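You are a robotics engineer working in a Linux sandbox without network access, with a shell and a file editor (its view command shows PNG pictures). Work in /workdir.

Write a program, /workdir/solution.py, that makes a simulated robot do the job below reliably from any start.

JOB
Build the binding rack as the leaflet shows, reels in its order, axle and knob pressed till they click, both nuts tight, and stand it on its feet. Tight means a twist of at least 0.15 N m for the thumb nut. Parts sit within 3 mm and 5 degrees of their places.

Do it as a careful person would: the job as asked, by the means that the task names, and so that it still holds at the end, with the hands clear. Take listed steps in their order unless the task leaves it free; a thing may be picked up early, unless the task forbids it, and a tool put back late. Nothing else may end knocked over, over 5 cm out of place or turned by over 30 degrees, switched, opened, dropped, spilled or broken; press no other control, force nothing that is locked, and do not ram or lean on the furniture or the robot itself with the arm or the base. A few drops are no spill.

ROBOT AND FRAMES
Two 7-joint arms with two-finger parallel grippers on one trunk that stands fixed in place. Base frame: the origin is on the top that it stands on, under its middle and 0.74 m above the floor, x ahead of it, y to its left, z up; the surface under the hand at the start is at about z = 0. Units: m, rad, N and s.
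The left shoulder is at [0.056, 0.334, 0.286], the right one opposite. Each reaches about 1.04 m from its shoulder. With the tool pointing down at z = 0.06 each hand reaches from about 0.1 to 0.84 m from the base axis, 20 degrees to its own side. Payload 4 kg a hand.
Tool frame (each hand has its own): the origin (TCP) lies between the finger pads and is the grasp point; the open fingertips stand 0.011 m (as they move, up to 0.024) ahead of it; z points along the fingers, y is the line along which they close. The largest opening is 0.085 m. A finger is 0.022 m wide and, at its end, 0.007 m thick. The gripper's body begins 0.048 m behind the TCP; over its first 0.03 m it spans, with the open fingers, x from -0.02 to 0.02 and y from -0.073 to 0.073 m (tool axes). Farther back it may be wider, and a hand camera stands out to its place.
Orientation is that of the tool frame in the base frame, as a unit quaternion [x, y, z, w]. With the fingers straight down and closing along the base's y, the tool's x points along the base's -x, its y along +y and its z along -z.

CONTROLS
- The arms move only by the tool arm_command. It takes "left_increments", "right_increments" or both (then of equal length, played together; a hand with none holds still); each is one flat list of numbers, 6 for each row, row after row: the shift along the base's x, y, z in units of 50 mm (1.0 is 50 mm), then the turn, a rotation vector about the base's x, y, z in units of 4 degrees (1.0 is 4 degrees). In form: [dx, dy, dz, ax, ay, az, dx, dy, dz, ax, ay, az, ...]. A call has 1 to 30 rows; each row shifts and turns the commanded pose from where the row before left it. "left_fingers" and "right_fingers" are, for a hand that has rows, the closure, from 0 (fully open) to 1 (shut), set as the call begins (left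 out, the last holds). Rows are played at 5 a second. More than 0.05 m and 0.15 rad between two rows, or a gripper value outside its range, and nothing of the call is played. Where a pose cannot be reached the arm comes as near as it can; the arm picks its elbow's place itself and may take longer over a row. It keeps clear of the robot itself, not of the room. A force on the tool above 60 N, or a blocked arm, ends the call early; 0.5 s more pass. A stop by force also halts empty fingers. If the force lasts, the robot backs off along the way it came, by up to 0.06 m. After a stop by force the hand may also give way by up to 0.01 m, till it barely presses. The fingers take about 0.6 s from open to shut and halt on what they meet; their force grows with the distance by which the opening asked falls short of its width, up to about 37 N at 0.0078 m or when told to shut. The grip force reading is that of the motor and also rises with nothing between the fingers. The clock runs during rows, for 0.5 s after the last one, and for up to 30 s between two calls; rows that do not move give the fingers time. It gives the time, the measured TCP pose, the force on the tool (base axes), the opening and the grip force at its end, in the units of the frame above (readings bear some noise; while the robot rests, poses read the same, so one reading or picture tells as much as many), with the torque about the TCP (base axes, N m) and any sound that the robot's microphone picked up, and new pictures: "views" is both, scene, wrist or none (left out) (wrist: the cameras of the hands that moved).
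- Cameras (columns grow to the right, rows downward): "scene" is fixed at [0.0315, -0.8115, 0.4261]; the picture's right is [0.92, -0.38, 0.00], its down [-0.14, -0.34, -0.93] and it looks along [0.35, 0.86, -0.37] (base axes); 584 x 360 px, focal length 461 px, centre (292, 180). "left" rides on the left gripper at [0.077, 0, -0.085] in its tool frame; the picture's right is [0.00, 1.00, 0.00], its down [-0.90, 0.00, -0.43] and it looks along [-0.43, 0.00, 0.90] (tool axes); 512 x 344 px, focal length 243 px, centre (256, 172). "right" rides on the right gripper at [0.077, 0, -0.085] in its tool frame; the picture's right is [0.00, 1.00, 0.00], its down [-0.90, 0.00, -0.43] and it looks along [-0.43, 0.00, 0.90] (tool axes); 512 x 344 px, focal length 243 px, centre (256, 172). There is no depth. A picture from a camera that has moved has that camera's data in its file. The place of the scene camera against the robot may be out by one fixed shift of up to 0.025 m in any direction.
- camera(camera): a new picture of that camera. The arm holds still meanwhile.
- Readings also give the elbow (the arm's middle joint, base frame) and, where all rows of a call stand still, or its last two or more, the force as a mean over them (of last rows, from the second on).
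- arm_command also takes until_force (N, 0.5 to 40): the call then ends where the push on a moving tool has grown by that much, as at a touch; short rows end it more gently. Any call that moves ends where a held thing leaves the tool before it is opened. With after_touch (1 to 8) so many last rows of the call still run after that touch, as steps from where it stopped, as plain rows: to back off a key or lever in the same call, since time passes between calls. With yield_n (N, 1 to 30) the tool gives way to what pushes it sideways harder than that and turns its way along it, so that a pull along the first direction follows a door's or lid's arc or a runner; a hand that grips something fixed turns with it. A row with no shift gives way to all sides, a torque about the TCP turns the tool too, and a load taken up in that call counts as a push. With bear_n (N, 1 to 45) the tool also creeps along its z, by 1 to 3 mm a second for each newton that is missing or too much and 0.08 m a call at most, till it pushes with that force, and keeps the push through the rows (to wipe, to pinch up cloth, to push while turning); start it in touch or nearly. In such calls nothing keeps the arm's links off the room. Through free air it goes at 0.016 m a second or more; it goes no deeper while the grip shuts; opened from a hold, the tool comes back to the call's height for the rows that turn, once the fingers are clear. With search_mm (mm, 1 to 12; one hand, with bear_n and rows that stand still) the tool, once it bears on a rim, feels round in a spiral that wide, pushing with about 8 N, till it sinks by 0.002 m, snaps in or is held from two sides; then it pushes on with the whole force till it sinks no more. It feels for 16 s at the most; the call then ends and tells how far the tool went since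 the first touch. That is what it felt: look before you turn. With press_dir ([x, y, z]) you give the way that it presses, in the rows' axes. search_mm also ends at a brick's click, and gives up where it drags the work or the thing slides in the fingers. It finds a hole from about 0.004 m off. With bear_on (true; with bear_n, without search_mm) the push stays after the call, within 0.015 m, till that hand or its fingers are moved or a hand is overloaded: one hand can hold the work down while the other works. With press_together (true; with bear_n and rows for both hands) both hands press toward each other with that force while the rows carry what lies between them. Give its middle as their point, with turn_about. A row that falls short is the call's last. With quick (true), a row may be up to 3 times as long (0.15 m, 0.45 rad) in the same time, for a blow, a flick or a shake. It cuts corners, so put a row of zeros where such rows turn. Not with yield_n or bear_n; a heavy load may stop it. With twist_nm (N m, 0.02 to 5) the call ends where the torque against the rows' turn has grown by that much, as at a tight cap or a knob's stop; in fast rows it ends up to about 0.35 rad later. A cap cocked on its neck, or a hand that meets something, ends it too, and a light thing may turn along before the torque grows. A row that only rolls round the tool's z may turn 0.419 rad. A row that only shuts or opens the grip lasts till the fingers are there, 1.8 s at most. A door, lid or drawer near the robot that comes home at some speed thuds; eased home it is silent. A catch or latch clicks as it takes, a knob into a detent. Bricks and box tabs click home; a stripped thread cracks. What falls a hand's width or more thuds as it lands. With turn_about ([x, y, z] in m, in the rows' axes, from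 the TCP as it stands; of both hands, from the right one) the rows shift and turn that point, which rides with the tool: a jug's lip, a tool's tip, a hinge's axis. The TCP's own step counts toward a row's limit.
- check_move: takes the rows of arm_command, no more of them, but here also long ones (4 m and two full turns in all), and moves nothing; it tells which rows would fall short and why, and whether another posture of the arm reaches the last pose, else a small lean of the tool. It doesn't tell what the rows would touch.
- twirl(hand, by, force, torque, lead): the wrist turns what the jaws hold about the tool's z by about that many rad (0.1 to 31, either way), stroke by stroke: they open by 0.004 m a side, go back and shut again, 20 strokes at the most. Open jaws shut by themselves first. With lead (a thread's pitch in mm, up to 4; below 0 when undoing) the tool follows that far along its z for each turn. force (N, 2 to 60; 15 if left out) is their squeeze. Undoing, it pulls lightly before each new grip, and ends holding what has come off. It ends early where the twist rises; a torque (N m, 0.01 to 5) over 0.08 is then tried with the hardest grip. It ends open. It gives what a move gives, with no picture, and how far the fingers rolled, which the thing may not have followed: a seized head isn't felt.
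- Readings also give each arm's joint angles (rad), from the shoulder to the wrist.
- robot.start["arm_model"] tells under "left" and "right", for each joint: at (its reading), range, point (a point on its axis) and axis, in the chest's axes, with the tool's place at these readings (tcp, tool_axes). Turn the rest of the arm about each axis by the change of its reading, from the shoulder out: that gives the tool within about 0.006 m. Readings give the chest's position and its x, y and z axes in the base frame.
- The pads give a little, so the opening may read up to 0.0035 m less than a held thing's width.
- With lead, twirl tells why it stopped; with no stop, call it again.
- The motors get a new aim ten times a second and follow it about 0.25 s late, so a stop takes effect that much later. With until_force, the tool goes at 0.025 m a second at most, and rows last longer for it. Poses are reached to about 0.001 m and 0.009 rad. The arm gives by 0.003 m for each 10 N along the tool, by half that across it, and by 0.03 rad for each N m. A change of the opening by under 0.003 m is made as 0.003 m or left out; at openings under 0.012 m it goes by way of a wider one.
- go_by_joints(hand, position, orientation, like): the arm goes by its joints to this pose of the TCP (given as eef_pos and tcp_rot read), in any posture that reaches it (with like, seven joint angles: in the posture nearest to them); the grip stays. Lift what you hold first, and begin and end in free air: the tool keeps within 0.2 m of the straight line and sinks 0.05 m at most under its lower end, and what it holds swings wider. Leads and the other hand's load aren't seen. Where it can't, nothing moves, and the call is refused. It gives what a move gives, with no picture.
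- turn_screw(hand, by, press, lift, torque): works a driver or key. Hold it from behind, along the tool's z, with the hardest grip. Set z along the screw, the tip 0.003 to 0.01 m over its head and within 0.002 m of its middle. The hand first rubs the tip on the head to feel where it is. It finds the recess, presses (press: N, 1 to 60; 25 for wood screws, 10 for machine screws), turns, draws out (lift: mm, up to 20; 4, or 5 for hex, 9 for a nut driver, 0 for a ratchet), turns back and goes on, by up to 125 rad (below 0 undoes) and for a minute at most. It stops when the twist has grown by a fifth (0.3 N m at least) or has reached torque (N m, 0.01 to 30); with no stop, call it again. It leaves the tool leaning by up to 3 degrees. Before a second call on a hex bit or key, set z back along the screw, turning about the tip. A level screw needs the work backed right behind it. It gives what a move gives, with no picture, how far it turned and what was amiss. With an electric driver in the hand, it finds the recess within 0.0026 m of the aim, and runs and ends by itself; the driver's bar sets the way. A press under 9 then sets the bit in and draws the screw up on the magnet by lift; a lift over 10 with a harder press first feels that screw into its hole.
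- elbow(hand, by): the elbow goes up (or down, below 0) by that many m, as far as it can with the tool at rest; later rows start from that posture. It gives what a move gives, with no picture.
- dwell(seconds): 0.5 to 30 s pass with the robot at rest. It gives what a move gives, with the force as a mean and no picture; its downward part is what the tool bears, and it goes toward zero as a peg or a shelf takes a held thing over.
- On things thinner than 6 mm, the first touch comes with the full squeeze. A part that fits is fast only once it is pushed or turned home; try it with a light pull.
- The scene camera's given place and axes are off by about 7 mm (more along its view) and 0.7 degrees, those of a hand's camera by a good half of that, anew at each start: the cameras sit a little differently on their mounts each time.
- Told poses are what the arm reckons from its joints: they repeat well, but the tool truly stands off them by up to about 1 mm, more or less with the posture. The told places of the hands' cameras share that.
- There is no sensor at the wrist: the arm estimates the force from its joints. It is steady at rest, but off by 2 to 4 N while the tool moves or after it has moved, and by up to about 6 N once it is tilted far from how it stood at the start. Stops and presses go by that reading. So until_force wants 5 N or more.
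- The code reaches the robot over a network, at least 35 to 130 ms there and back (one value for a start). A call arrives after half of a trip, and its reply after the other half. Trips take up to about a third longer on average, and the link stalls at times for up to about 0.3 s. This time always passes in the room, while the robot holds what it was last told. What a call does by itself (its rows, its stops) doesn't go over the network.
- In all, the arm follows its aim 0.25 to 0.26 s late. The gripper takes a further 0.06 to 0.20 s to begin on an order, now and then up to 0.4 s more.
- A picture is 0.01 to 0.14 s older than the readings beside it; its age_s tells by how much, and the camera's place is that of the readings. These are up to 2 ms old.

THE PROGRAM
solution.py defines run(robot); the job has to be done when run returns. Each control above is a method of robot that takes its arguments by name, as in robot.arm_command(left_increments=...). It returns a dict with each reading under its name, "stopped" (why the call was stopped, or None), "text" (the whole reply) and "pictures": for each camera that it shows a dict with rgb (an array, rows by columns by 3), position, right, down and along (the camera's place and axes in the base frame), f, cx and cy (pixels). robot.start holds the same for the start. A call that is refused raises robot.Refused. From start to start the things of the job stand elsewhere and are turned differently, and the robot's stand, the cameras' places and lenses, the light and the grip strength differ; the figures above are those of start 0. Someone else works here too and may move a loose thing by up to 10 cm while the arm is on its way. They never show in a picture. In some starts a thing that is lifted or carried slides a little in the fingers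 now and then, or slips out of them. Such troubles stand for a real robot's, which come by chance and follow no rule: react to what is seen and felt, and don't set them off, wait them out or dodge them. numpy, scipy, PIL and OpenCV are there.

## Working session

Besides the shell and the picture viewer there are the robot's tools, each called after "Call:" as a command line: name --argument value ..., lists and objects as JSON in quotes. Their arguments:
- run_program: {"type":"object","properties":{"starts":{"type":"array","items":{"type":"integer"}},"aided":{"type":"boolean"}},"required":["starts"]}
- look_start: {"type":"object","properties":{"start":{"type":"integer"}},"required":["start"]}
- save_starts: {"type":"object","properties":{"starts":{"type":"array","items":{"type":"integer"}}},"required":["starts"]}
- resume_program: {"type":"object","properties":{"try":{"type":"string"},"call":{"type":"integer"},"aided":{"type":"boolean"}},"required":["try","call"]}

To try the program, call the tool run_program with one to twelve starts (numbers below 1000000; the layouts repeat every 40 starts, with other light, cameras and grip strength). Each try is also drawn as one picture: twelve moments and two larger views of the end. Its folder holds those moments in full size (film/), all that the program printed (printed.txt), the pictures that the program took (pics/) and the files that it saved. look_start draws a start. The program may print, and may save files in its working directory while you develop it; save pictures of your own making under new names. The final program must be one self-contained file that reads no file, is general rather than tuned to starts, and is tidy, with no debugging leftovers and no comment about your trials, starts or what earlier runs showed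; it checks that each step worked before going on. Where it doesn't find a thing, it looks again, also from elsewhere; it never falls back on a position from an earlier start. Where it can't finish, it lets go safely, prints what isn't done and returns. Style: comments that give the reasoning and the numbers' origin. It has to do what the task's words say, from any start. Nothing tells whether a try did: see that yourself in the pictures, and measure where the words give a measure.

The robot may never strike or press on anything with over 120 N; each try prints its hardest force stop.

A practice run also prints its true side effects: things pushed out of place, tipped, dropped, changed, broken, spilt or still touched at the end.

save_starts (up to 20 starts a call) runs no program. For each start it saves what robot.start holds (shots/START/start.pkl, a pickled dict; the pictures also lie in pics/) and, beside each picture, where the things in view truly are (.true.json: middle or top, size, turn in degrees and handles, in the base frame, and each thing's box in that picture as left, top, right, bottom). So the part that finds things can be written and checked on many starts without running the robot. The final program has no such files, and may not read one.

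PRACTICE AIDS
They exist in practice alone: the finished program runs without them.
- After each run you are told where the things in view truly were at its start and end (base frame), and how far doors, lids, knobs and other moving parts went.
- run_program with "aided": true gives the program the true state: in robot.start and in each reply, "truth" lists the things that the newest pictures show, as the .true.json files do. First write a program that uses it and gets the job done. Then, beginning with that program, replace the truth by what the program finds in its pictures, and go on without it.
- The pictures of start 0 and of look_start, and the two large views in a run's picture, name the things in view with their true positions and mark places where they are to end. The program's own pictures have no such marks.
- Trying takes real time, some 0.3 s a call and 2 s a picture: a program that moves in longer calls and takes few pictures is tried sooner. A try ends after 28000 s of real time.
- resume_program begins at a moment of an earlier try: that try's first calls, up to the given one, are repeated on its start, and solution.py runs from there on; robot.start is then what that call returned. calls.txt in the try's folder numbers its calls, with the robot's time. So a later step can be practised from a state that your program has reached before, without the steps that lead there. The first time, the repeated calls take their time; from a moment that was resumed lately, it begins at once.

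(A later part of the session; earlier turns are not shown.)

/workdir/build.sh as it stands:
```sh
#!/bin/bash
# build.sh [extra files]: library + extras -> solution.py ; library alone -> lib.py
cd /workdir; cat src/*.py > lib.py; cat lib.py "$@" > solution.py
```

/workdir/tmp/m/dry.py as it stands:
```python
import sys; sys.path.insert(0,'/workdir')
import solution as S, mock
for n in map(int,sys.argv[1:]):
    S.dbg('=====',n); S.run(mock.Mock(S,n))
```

```bash
cd /workdir && cat runs/033_start102/dev.txt | cut -c1-200 | sed -n 25,170p
```

```text
== bring left knob frame [0.2824 0.2737 0.202 ] [-0. -0.  1.]
  840 t1402 r83 go_by r   [ 0.4867 -0.2199  0.4384] F [-0.9  0.8  0.2] w 0.0851 dq 0.01 
  841 t1405 r86 go_by r   [ 0.236  -0.5072  0.4502] F [-0.2  0.5 -0.5] w 0.0851 dq 0.01 
  842 t1408 r90 go_by l   [0.2829 0.274  0.2825] F [1.7 2.3 1.3] w 0.0259 dq 0.00 
    measure_hold v[844] knob None 18/1.00 18/1.00 18/1.00 18/1.00 18/1.00 18/1.00 19/0.21 18/1.00 18/1.00 22/0.23 22/0.23 19/1.00 18/1.00 18/1.00 18/1.00 moved [ 0.2  0.1 -0.1] turn [ 0.  -0.1 -0. ] 
    measure v844 frame True 251/0.61 251/0.62 251/0.62 moved [-0.6  0.1  0. ] turn [ 0. -0.  0.] 
  845 t1410 r93 arm_c l 4  [0.2819 0.2742 0.2618] F [ 1.6 -0.3  1.9] w 0.0259  
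  846 t1412 r95 arm_c l 5 {'until_force': 7.0} [0.2816 0.2735 0.2502] F [0.  0.2 1.2] w 0.0259  
  847 t1413 r97 arm_c l 3  [0.2817 0.2733 0.2501] F [-1.   0.3  0.9] w 0.0259  
  849 t1415 r101 arm_c l 8 {'until_force': 7.0} [0.2823 0.2736 0.2422] F [ 1.3 -0.1  0.4] w 0.0259  ["stopped in row 4 (left hand): the force on the tool changed by as much as was asked; the commanded
== feel_in SHORT knob [0.2821 0.2737 0.2127] True
  850 t1417 r110 arm_c l 6  [0.2807 0.2742 0.2394] F [ 1.9  0.3 -0.3] w 0.0259  
    feel_in -> True [0.2805 0.2743 0.2099] cpu 0
  851 t1419 r118 arm_c l 6 {'until_force': 7.0} [0.2812 0.2741 0.2342] F [0.6 2.8 1.2] w 0.0259  ["stopped in row 4 (left hand): the force on the tool changed by as much as was asked; the commanded po
    lower -> knob off seat [-0.7  0.5  2.6] cpu 1
  852 t1420 r123 arm_c l 2  [0.281  0.2739 0.2341] F [0.6 3.5 5.2] w 0.0259  
  853 t1421 r129 arm_c l 2  [0.2812 0.274  0.2337] F [-0.7  3.1 10.5] w 0.0259  
  854 t1422 r134 arm_c l 2  [0.2811 0.2741 0.2338] F [-1.   4.7 16.3] w 0.0259  
  855 t1423 r139 arm_c l 2  [0.2812 0.2742 0.2337] F [-2.6  5.2 21.5] w 0.0259  
  856 t1424 r145 arm_c l 2  [0.2812 0.2741 0.2336] F [-2.8  5.4 23.6] w 0.0259  
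  857 t1425 r150 arm_c l 2  [0.2813 0.274  0.2328] F [-3.5  5.9 27.9] w 0.0259  
  858 t1426 r155 arm_c l 2  [0.2817 0.2739 0.2305] F [-2.9  3.1 28.3] w 0.0255  
  859 t1427 r164 arm_c l 5  [0.2811 0.274  0.2309] F [1.8 2.1 4.4] w 0.0255  
  860 t1428 r167 arm_c l 1 {'left_fingers': 0.53} [0.2808 0.274  0.2307] F [0.4 2.4 0.5] w 0.0396  
  861 t1430 r168 arm_c l 5  [0.2805 0.274  0.262 ] F [0.3 2.1 1. ] w 0.0396  
  862 t1431 r169 arm_c l 4  [0.2833 0.2736 0.2826] F [-0.6  1.5  0.5] w 0.0396  
## ckpt 862 press_home 17
  863 t1433 r170 go_by l   [0.282  0.2739 0.3015] F [ 0.2  1.3 -0.3] w 0.0396 dq 0.02 
    measure v865 frame True 239/0.63 239/0.62 239/0.62 moved [-1.1  0.4  0. ] turn [ 0.  -0.   0.7] 
  866 t1435 r172 arm_c l 1 {'left_fingers': 1.0} [0.2819 0.2739 0.3015] F [0.3 1.1 0. ] w 0.0  
  867 t1437 r173 arm_c l 4  [0.2801 0.2735 0.2714] F [-0.3 -0.5  1.7] w 0.0  
  869 t1440 r179 arm_c l 11 {'until_force': 7.0} [0.281  0.2735 0.2486] F [0.3 0.2 1.5] w 0.0  ["stopped in row 9 (left hand): the force on the tool changed by as much as was asked; the commanded pose
  870 t1441 r184 arm_c l 2  [0.2808 0.2739 0.2486] F [-0.1  0.5  5.9] w 0.0  
  871 t1442 r190 arm_c l 2  [0.2812 0.2737 0.2485] F [-0.5  1.1 11.2] w 0.0  
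  872 t1443 r195 arm_c l 2  [0.2813 0.2736 0.2484] F [-0.3  1.5 15.4] w 0.0  
  873 t1444 r201 arm_c l 2  [0.2813 0.2735 0.2483] F [-1.5  2.  20.8] w 0.0  
  874 t1445 r206 arm_c l 2  [0.2814 0.2735 0.2483] F [-2.7  2.3 25.9] w 0.0  
  875 t1446 r212 arm_c l 2  [0.2815 0.2735 0.2482] F [-4.1  2.5 31.1] w 0.0  
  876 t1447 r217 arm_c l 2  [0.2808 0.2736 0.2471] F [-5.1  1.9 33.9] w 0.0  ['heard: snap']
  877 t1448 r225 arm_c l 5  [0.2801 0.2735 0.2471] F [1.2 0.4 3.2] w 0.0  
  878 t1449 r230 arm_c l 1 {'left_fingers': 0.94} [0.2803 0.2736 0.2474] F [-1.2  1.1  4.4] w 0.0044  
  879 t1451 r234 arm_c l 7  [0.28   0.2737 0.3007] F [0.8 0.1 1.7] w 0.0048  
  880 t1452 r234 arm_c l 3  [0.282  0.2743 0.3017] F [-0.5 -0.6 -0.1] w 0.0048  
PRINT Counter({'snap': 2})
## ckpt 880 step 18
## ckpt 880 stand_up 18
## ckpt 880 press_home 18
== make_room ['frame']
  881 t1459 r243 arm_c l 1 {'left_fingers': 0.32} [0.2819 0.2741 0.3016] F [-0.3  0.  -0.8] w 0.0585  
  882 t1460 r244 go_by l   [0.3    0.2    0.3185] F [0.3 0.6 2.5] w 0.0585 dq 0.04 
== reach_round left lean 20 [ 0.     -0.0389  0.2152] cost 0.12 route 7 frame [0.2803 0.2741 0.    ] yaw 15
    measure v884 frame True 405/0.72 405/0.72 405/0.72 moved [-0.4 -1.5  0. ] turn [ 0.  -0.   0.4] 
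  885 t1463 r246 arm_c l 5  [0.2961 0.2152 0.2714] F [ 0.8 -0.5  2.4] w 0.0585  
  886 t1466 r248 arm_c l 14 {'until_force': 10.0} [0.2903 0.236  0.2152] F [1.4 0.5 0. ] w 0.0585  
  887 t1468 r249 arm_c l 3  [0.2899 0.2348 0.2149] F [ 1.3 -0.9  1. ] w 0.0585  
  889 t1470 r256 arm_c l 1 {'left_fingers': 1.0} [0.29   0.2348 0.2152] F [ 1.9 -0.2  1.2] w 0.044  
  890 t1471 r263 arm_c l 3  [0.2894 0.2355 0.22  ] F [ 0.5 -0.1 -5.1] w 0.044  
  891 t1474 r278 arm_c l 10  [0.2648 0.1629 0.223 ] F [ 1.9  0.7 -5. ] w 0.044  
  892 t1476 r292 arm_c l 10  [0.2411 0.0926 0.2213] F [ 2.6  1.1 -4.6] w 0.044  
  893 t1478 r298 arm_c l 3  [0.2403 0.0926 0.217 ] F [ 0.5  0.7 -3.4] w 0.044  
  894 t1479 r307 arm_c l 6 {'until_force': 10.0} [0.2407 0.0919 0.2153] F [ 0.2  0.5 -0.5] w 0.044  ["stopped in row 6 (left hand): the force on the tool changed by as much as was asked; the commanded
  895 t1480 r311 arm_c l 1 {'left_fingers': 0.32} [0.2407 0.0919 0.2153] F [0.2 0.7 2.1] w 0.0581  
  896 t1482 r312 arm_c l 8  [0.2406 0.0549 0.3189] F [ 2.2 -1.1  0.5] w 0.0581  
    measure v898 frame True 403/0.77 403/0.77 403/0.77 moved [ 0.6 -0.7  0. ] turn [-0.  -0.  -0.1] 
    make_room -> cpu 5
## ckpt 898 press_home 18
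  899 t1485 r315 arm_c l 1 {'left_fingers': 0.18} [0.2408 0.055  0.3188] F [ 2.2 -1.2  0.8] w 0.0699  
  900 t1487 r316 go_by l   [0.3395 0.068  0.3256] F [-1.2  0.7  1.6] w 0.0699 dq 0.00 
  901 t1490 r318 go_by l   [0.2953 0.2268 0.1267] F [2.6 0.3 1.8] w 0.0699 dq 0.00 
== reach_round left lean 68 [0.0042 0.0073 0.0857] cost 1.51 route 9 frame [0.2407 0.1306 0.    ] yaw 1
    measure v903 frame True 373/0.52 373/0.52 373/0.52 moved [0.7 0.3 0. ] turn [-0.  -0.   0.5] 
  904 t1493 r320 arm_c l 5  [0.2718 0.1862 0.1083] F [1.8 2.4 1.2] w 0.0699  
  905 t1496 r323 arm_c l 14 {'until_force': 10.0} [0.2448 0.1389 0.0858] F [2.6 1.7 2.4] w 0.0699  
  906 t1497 r323 arm_c l 3  [0.246  0.1384 0.0859] F [3.4 2.2 2.4] w 0.0699  
  908 t1499 r324 arm_c l 2  [0.2453 0.138  0.0852] F [ 1.5 -0.1  2.9] w 0.0699  
  910 t1502 r334 arm_c l 1 {'left_fingers': 1.0} [0.2453 0.138  0.0855] F [1.6 0.4 3.1] w 0.0551  
  911 t1503 r345 arm_c l 6  [0.2453 0.1126 0.1086] F [ 0.9  0.5 -0.4] w 0.0551  
  912 t1505 r357 arm_c l 6  [0.2458 0.0827 0.1235] F [-0.3  0.5  2.1] w 0.0551  
  913 t1507 r370 arm_c l 6  [0.2474 0.0483 0.131 ] F [ 0.7 -0.5  2.1] w 0.0551  
  914 t1509 r382 arm_c l 6  [0.2471 0.0148 0.1274] F [-1.2  1.6 -2.1] w 0.0551  
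  915 t1510 r393 arm_c l 6  [ 0.248  -0.0186  0.1191] F [ 0.3  1.3 -3.9] w 0.0551  
  916 t1512 r402 arm_c l 6  [ 0.2496 -0.0473  0.1022] F [ 1.3 -0.3 -2.9] w 0.0551  
  917 t1514 r407 arm_c l 6 {'until_force': 10.0} [ 0.2492 -0.0473  0.0984] F [ 0.8 -0.1  4. ] w 0.0551  
  918 t1516 r412 arm_c l 1 {'left_fingers': 0.18} [ 0.2492 -0.0473  0.0988] F [0.2 0.3 1.2] w 0.0696  
  919 t1518 r415 arm_c l 8  [ 0.3021 -0.0876  0.1832] F [ 1.4 -1.   0.4] w 0.0699  
    measure v921 frame True 379/0.58 378/0.58 378/0.58 moved [1.4 0.  0. ] turn [ 0.   0.  -0.8] 
PRINT Counter({'snap': 2})
  922 t1524 r419 go_by l   [0.4412 0.2231 0.3626] F [0.6 1.  1.5] w 0.0696 dq 0.01 
  923 t1528 r422 go_by l   [0.2759 0.4554 0.4497] F [ 1.2 -0.3  1.1] w 0.0699 dq 0.07 
real 422 s, cpu 17 s
```

View /workdir/runs/033_start102/film.png

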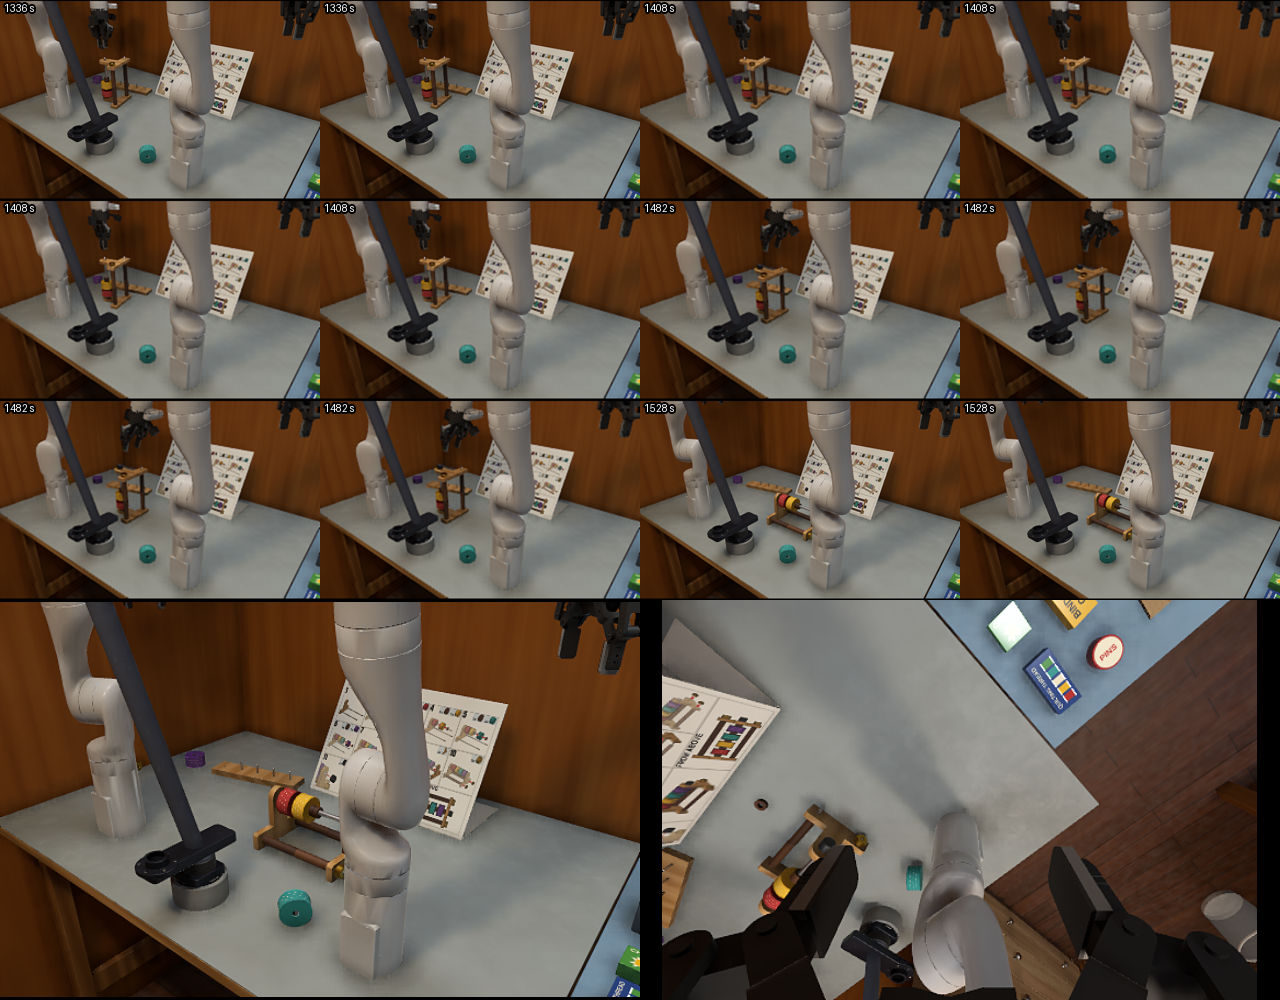

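View /workdir/runs/031_start102/film.png

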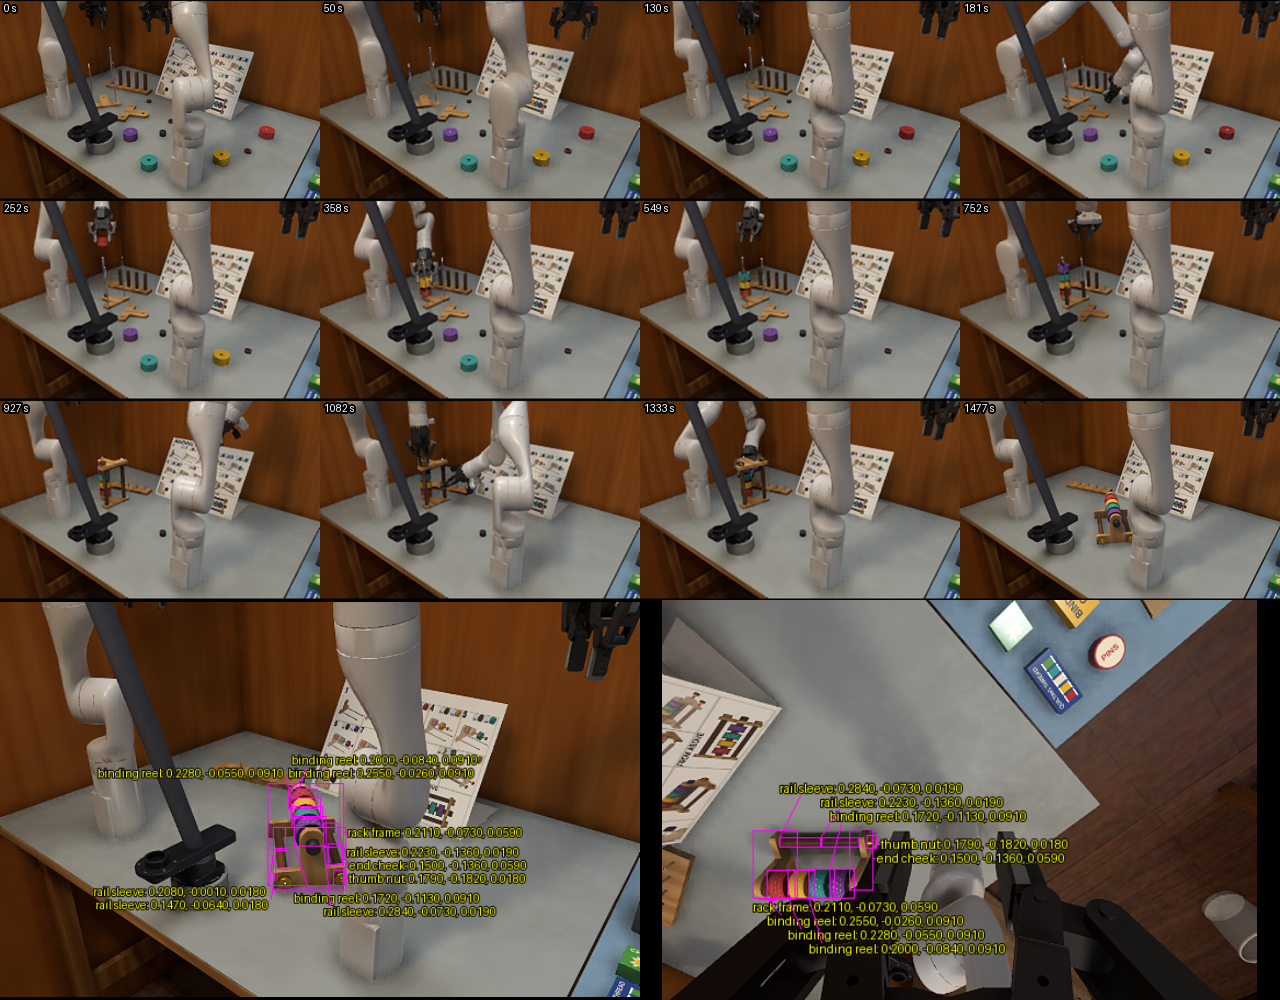

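```bash
cd /workdir && cat runs/031_start102/printed.txt; cat src/j_rack.py
```

```text
Mishap: the spacer slipped out of the left hand
The rack is built and stands on its feet.
# ------------------------------------------------------------------- handling the rack itself
# Seats on the frame. The axle's collar ends 3 mm over the board; a spacer and a reel add 40 mm.
AXLE_SEAT = Pose((BOARD - AXLE_STUB) * Z)
SPACER_SEATS = [Pose((BOARD + COLLAR_H + 0.04 * k) * Z) for k in range(5)]
REEL_SEATS = [seat.raised(TURNED['spacer'][1]) for seat in SPACER_SEATS[:4]]
SLEEVE_SEATS = [Pose(rod + (BOARD + k * TURNED['sleeve'][1]) * Z) for k in (0, 1) for rod in RODS]
CHEEK_SEAT = Pose((BOARD + 2 * TURNED['sleeve'][1]) * Z)
NUT_SEATS = [Pose(rod + CHEEK_SEAT.p + BOARD * Z) for rod in RODS]
KNOB_SEAT = CHEEK_SEAT.raised(BOARD)
NUT_TURNS = 6    # from where its thread catches down to the cheek: 6 mm at a pitch of 1 mm


def side_grips(kind, point, headings, leans, **options):
    """Grips on the rack by a hand that leans over to one of these headings (degrees)."""
    return [Grip(kind, lean, point, toward + 180 * (lean < 0), **options) for toward in headings for lean in leans]


# Grips in the frame's own axes. A reel is held from the stem's side, a sleeve from outside.
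REEL_GRIPS = [grip for seat in REEL_SEATS[1:3]
              for grip in side_grips('reel', seat.p, range(0, 181, 20), (55, 68, -55, -68), low=0.001)]
SLEEVE_GRIPS = [side_grips('sleeve', rod + 0.05 * Z, range(first, first + 161, 20), (55, 68, -55, -68), low=0.01)
                for rod, first in zip(RODS, (130, -110))]
BAR_GRIPS = [grip for sign in (-1, 1) for grip in side_grips(
    'frame', (0.06 * sign, RODS[0, 1], 0), [90 - 90 * sign], (38, 48, -62), width=BAR_TOP - FOOT)]
STEM_GRIPS = [grip for y in (-0.035, -0.01) for grip in side_grips(
    'frame', y * Y, [90], (0, 20, 40, -1, -20, -40, -60), width=2 * STEM_HALF)]
ROD_GRIPS = [Grip('rod', lean, rod, side, low=low) for rod in RODS for side in range(0, 360, 30)
             for lean, low in ((0, 0.165), (38, 0.10))]
NUT_GRIP = Grip('nut', 0, low=0.0045)
# The finished rack hangs level from the middle of its end cheek.
TOP_GRIPS = [Grip('cheek', lean, CHEEK_SEAT.p - 0.035 * Y, side, 2 * STEM_HALF)
             for lean in (0, 20, -20) for side in (90, -90)]


def tipped(pose, degrees):
    """The rack's pose when it is tipped over its feet's edge; at 90 it stands on them."""
    return pose @ Pose(FOOT * Y, turn(X, np.radians(degrees))) @ Pose(-FOOT * Y)


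class RackHandler(Handler):
    """Holds, shifts and tips the frame with all that is on it, and turns the nuts."""

    @property
    def frame(self):
        return self.all('frame')[0]

    def route_ways(self, hand, grips, route):
        """Ways that come straight in to a grip, take the frame through some poses, and go out again."""
        options = []
        for grip in grips:
            out = grip.pose @ Pose(-0.11 * Z)
            options.append((0, [route[0] @ out] + [pose @ grip.pose for pose in route] + [route[-1] @ out], grip))
        room = dict(opening=grips[0].opening, others=self.at_home(other(hand)))
        clear = self.room(hand, **room).line_clearance(*sample_lines([poses[:2] for _, poses, _ in options]))
        return self.ways(hand, [option for option, gap in zip(options, clear) if gap > 0],
                         without=self.frame, **room)

    def moves(self, grips, route, limit=np.inf):
        """The best ways of either hand, up to a cost, to take the frame along a route if nothing stands on that."""
        others = [self.fixtures, spheres_of(t for t in self.things if self.frame not in (t, t.carrier))]
        for a, b in zip(route, route[1:]):
            for share in np.linspace(0, 1, 2 + int(np.dot(a.distance(b), (1, 0.15)) / 0.02))[1:]:
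                with supposing(self.frame, a.toward(b, share)):
                    places = spheres_of([self.frame])[:, :2]
                    if room_taken(self.frame, others, 0.002) or (places > self.corner - 0.02).any() \
                            or (places < self.corner - (BENCH_DEPTH, BENCH_WIDTH) + 0.05).any():
                        return []
        ways = [way for hand in HANDS for way in self.route_ways(hand, grips, route) if way.cost < limit]
        return list(itertools.islice(filter(self.leads_to, sorted(ways, key=lambda way: way.cost)[:6]), 2))

    def reach_round(self, way):
        """From the start of a way, measure the rack and put the open fingers round it."""
        hand, grip, expected = way.hand, way.tag, self.frame.pose
        self.measure(self.look(hand), self.frame)
        if np.dot(self.frame.pose.distance(expected), (1, 0.1)) > 0.012:
            raise Trouble('the frame has been moved')
        at = self.frame.pose @ grip.pose
        self.way_out[hand] = grip.opening, 0, at @ Pose(-0.11 * Z)
        self.move(hand, at @ Pose(-0.06 * Z))
        if self.move(hand, at, step=0.005, touch=TOUCH + 3):
            self.frame.lost = True
            raise Trouble('the fingers met something at the frame')
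        self.settle(hand, at)

    def move_rack(self, ways):
        """Take the frame along its route by the best way that a path leads to; False if none."""
        way = next(filter(self.approach, ways), None)
        if not way:
            return False
        hand, grip = way.hand, way.tag
        self.reach_round(way)
        self.close_on(hand, self.frame, grip)
        self.held[hand], self.hold[hand] = self.frame, grip.pose.inverse()
        # The rack's small correction since the planning applies to its whole route.
        correction = self.pose(hand) @ way.poses[1].inverse()
        correction = lying(flat(correction.p), correction.yaw)
        try:
            for pose in way.poses[2:-2]:
                self.move(hand, correction @ pose, step=0.01)
            self.move(hand, (correction @ way.poses[-2]).raised(0.002), step=0.01)
            self.move(hand, self.pose(hand).raised(-0.006), step=0.002, touch=TOUCH + 3)
        except Trouble:
            self.frame.lost = True
            raise
        finally:
            self.held[hand] = None
            self.way_out[hand] = grip.opening, 0, self.pose(hand) @ Pose(-0.11 * Z)
        self.frame.pose = correction @ way.poses[-2] @ grip.pose.inverse()
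        self.withdraw(hand)
        self.measure(self.look(hand), self.frame)
        return True

    def shifts(self, pose):
        """Ways to bring the lying frame to a pose.

        Bare or finished it is carried just over the bench or what lies on that, so that a
        slip does no harm. With loose parts on it, it is slid.
        """
        start, riders = self.frame.pose, self.frame.riders
        carries = [] if riders else itertools.product((STEM_GRIPS, ROD_GRIPS), (0.006, 0.04))
        for grips, lift in [(TOP_GRIPS, 0.006)] if riders and riders[-1].kind == 'knob' else carries:
            route = [start] + [start.toward(pose, share).raised(lift) for share in (0, 0.5, 1)] + [pose]
            if ways := self.moves(grips, route):
                return ways
        return self.moves(BAR_GRIPS, [start, pose])

    def tippings(self, limit):
        return self.moves(REEL_GRIPS, [tipped(self.frame.pose, degrees) for degrees in range(0, 91, 15)], limit)

    def screw_plans(self, nut):
        """(cost, way to hold the rack, ways to turn the nut with the other hand).

        On its own the rack turns along before a nut is tight. A hold on a reel or on the
        other rod keeps it back. A stroke of three quarters of a turn is best: what the nut
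        sits off the pads' middle then lies across them, and the next grip takes it out.
        """
        plans, options = [], []
        for stroke, spin in itertools.product((4.5, 3.0, 1.5), spins('nut')[::2]):
            at = nut.pose @ spin @ NUT_GRIP.pose
            rolled = [at @ lying(0 * Z, stroke * k / 3) for k in range(4)]
            options.append((0.5 * (4.5 - stroke), [at.raised(0.05)] + rolled, stroke))
        far_rod = int(np.linalg.norm(nut.seat.p[:2] - RODS[:, :2], axis=1).argmax())
        for hand in HANDS:
            holds = [way for grips in (REEL_GRIPS, SLEEVE_GRIPS[far_rod])
                     for way in self.route_ways(hand, grips, [self.frame.pose])]
            tried = []
            for hold in sorted(holds, key=lambda way: way.cost + self.slipperiness(way, nut)):
                if len(tried) < 6 and all(np.linalg.norm(hold.poses[0].p - p) > 0.06 for p in tried):
                    tried.append(hold.poses[0].p)
                    body = self.arms[hand].body(hold.q_end, hold.tag.opening) + [0, 0, 0, 0.01]
                    turns = self.ways(other(hand), options, opening=NUT_GRIP.opening, mate=self.frame, others=body)
                    plans += [(hold.cost + way.cost, hold, turns) for way in turns[:1]]
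        return sorted(plans, key=lambda plan: plan[0] + self.slipperiness(plan[1], nut))

    @staticmethod
    def slipperiness(hold, nut):
        """A cost for a hold that the rack, turning about the nut, would slide along and not push on."""
        tool = hold.poses[1]
        return 1.5 * (tool.R[:, 1] @ unit(flat(tool.p - nut.pose.p))) ** 2

    def screw(self, nut, plans):
        """Turn a nut down and tighten it by the best plan that paths lead to; False if none."""
        for _, hold, turns in plans[:4]:
            if not self.approach(hold):
                continue
            self.reach_round(hold)
            hand = other(hold.hand)
            self.set_opening(hand, NUT_GRIP.opening)
            way = self.reach(turns)
            if way:
                self.measure(self.look(hand), self.frame)
                at = Pose(nut.pose.at(NUT_GRIP.pose.p), way.poses[1].R)
                self.way_out[hand] = NUT_GRIP.opening, way.poses[0].p[2], way.poses[0]
                if self.move(hand, at, step=0.005, touch=TOUCH + 3):
                    raise Trouble('the fingers met something at the nut')
                self.turn_tight(hand, nut, at, way.tag, hold)
                self.withdraw(hand)
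                self.go_home(hand)
            self.withdraw(hold.hand)
            if way:
                return True
        return False

    def turn_tight(self, hand, nut, at, stroke, hold):
        """Spin a nut down and tighten it, in strokes that begin at the pose at.

        While it runs freely the other hand stays open, so that the rack can centre itself
        under the turning fingers.
        """
        stopped = None
        while not stopped and nut.turned + stroke < (NUT_TURNS - 0.2) * 2 * np.pi:
            with self.stroke(hand, nut, at, 0):
                stopped = self.roll(hand, stroke, twist_nm=0.6)
        self.close_on(hold.hand, self.frame, hold.tag)
        while not self.wrench(hand, nut, at, stroke):
            if nut.turned > (NUT_TURNS + 3) * 2 * np.pi:
                nut.lost = True
                raise Trouble('the nut turns and turns without getting tight')
        if nut.turned < (NUT_TURNS - 0.5) * 2 * np.pi:
            raise Trouble('the nut sticks before it is down')

    def wrench(self, hand, nut, at, stroke):
        """One slow stroke on a nut; tells whether that got it tight.

        The arm's torque reading is too rough to tell. But the nut is an octagon, so fingers
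        that turn further than it are forced apart by its corners. Asked for 6 mm less than
        its width they squeeze with 28 N, and on flats 10 mm long it takes 0.28 N m to force
        them, and more with friction. The job asks for 0.15 N m.
        """
        with self.stroke(hand, nut, at, 0.018):
            least = self.opening(hand)
            for _ in range(int(stroke / 0.2)):
                if stopped := self.roll(hand, 0.2):
                    raise Trouble(f'the {hand} hand was {stopped}')
                least = min(least, self.opening(hand))
                if self.opening(hand) > least + 0.00055:
                    return True
        return False

    @contextlib.contextmanager
    def stroke(self, hand, nut, at, opening):
        """Grip a nut for turning; afterwards count its turn, let go and roll back."""
        self.settle(hand, at)
        self.close_on(hand, nut, NUT_GRIP, opening)
        # A light push makes the thread catch, and leaves room for the nut's way down.
        self.rows(hand, [[0, 0, -0.0015, 0, 0, 0]])
        yield
        rolled = (at.yaw - self.pose(hand).yaw + 0.1) % (2 * np.pi) - 0.1
        nut.turned += rolled
        self.set_opening(hand, NUT_GRIP.opening)
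        self.roll(hand, -rolled)
```

```bash
cd /workdir && ./build.sh exp/dev.py && timeout 500 ./py tmp/dry.py 0 1003
```

```text
0 OK cpu 40 t 516 ax:l0/0.3 sp:r38/0.2 re:r38/0.4 sp:r38/0.2 re:r38/0.2 sp:r38/0.3 re:r38/0.3 sp:r38/0.4 re:r38/0.4 sp:r38/0.5 sl:l38/0.3 sl:l38/0.1 sl:l38/0.1 sl:l38/0.1 ch:l25/0.2 nu:l0/0.5 RACK:l55/0.4[3]@0.26,0.07,92 turn r 4.5 nu:l38/0.2 RACK:r55/0.3[3]@0.26,0.07,92 turn l 4.5 kn:r0/0.4 ROOM(frame RACK:l20/0.3[7]@0.26,0.07,92 16s) RACK:l68/1.2[9]@0.30,0.07,-45
1003 OK cpu 32 t 534 ax:l0/0.2 sp:l38/0.7 re:l38/0.5 sp:l38/0.9 re:l38/1.3 sp:l38/1.0 re:l38/0.9 sp:l38/1.1 re:l38/0.9 sp:r0/0.4 sl:l38/0.2 sl:l38/0.4 sl:l0/0.2 sl:l0/0.1 ch:l25/0.6 nu:l0/0.7 RACK:l55/0.4[3]@0.35,0.09,-14 turn r 4.5 nu:l38/0.1 RACK:l68/0.3[3]@0.35,0.09,-14 turn r 4.5 kn:r0/0.2 ROOM(frame RACK:r-20/0.2[7]@0.35,0.09,-14 6s) RACK:l68/1.2[9]@0.34,0.07,-45
```

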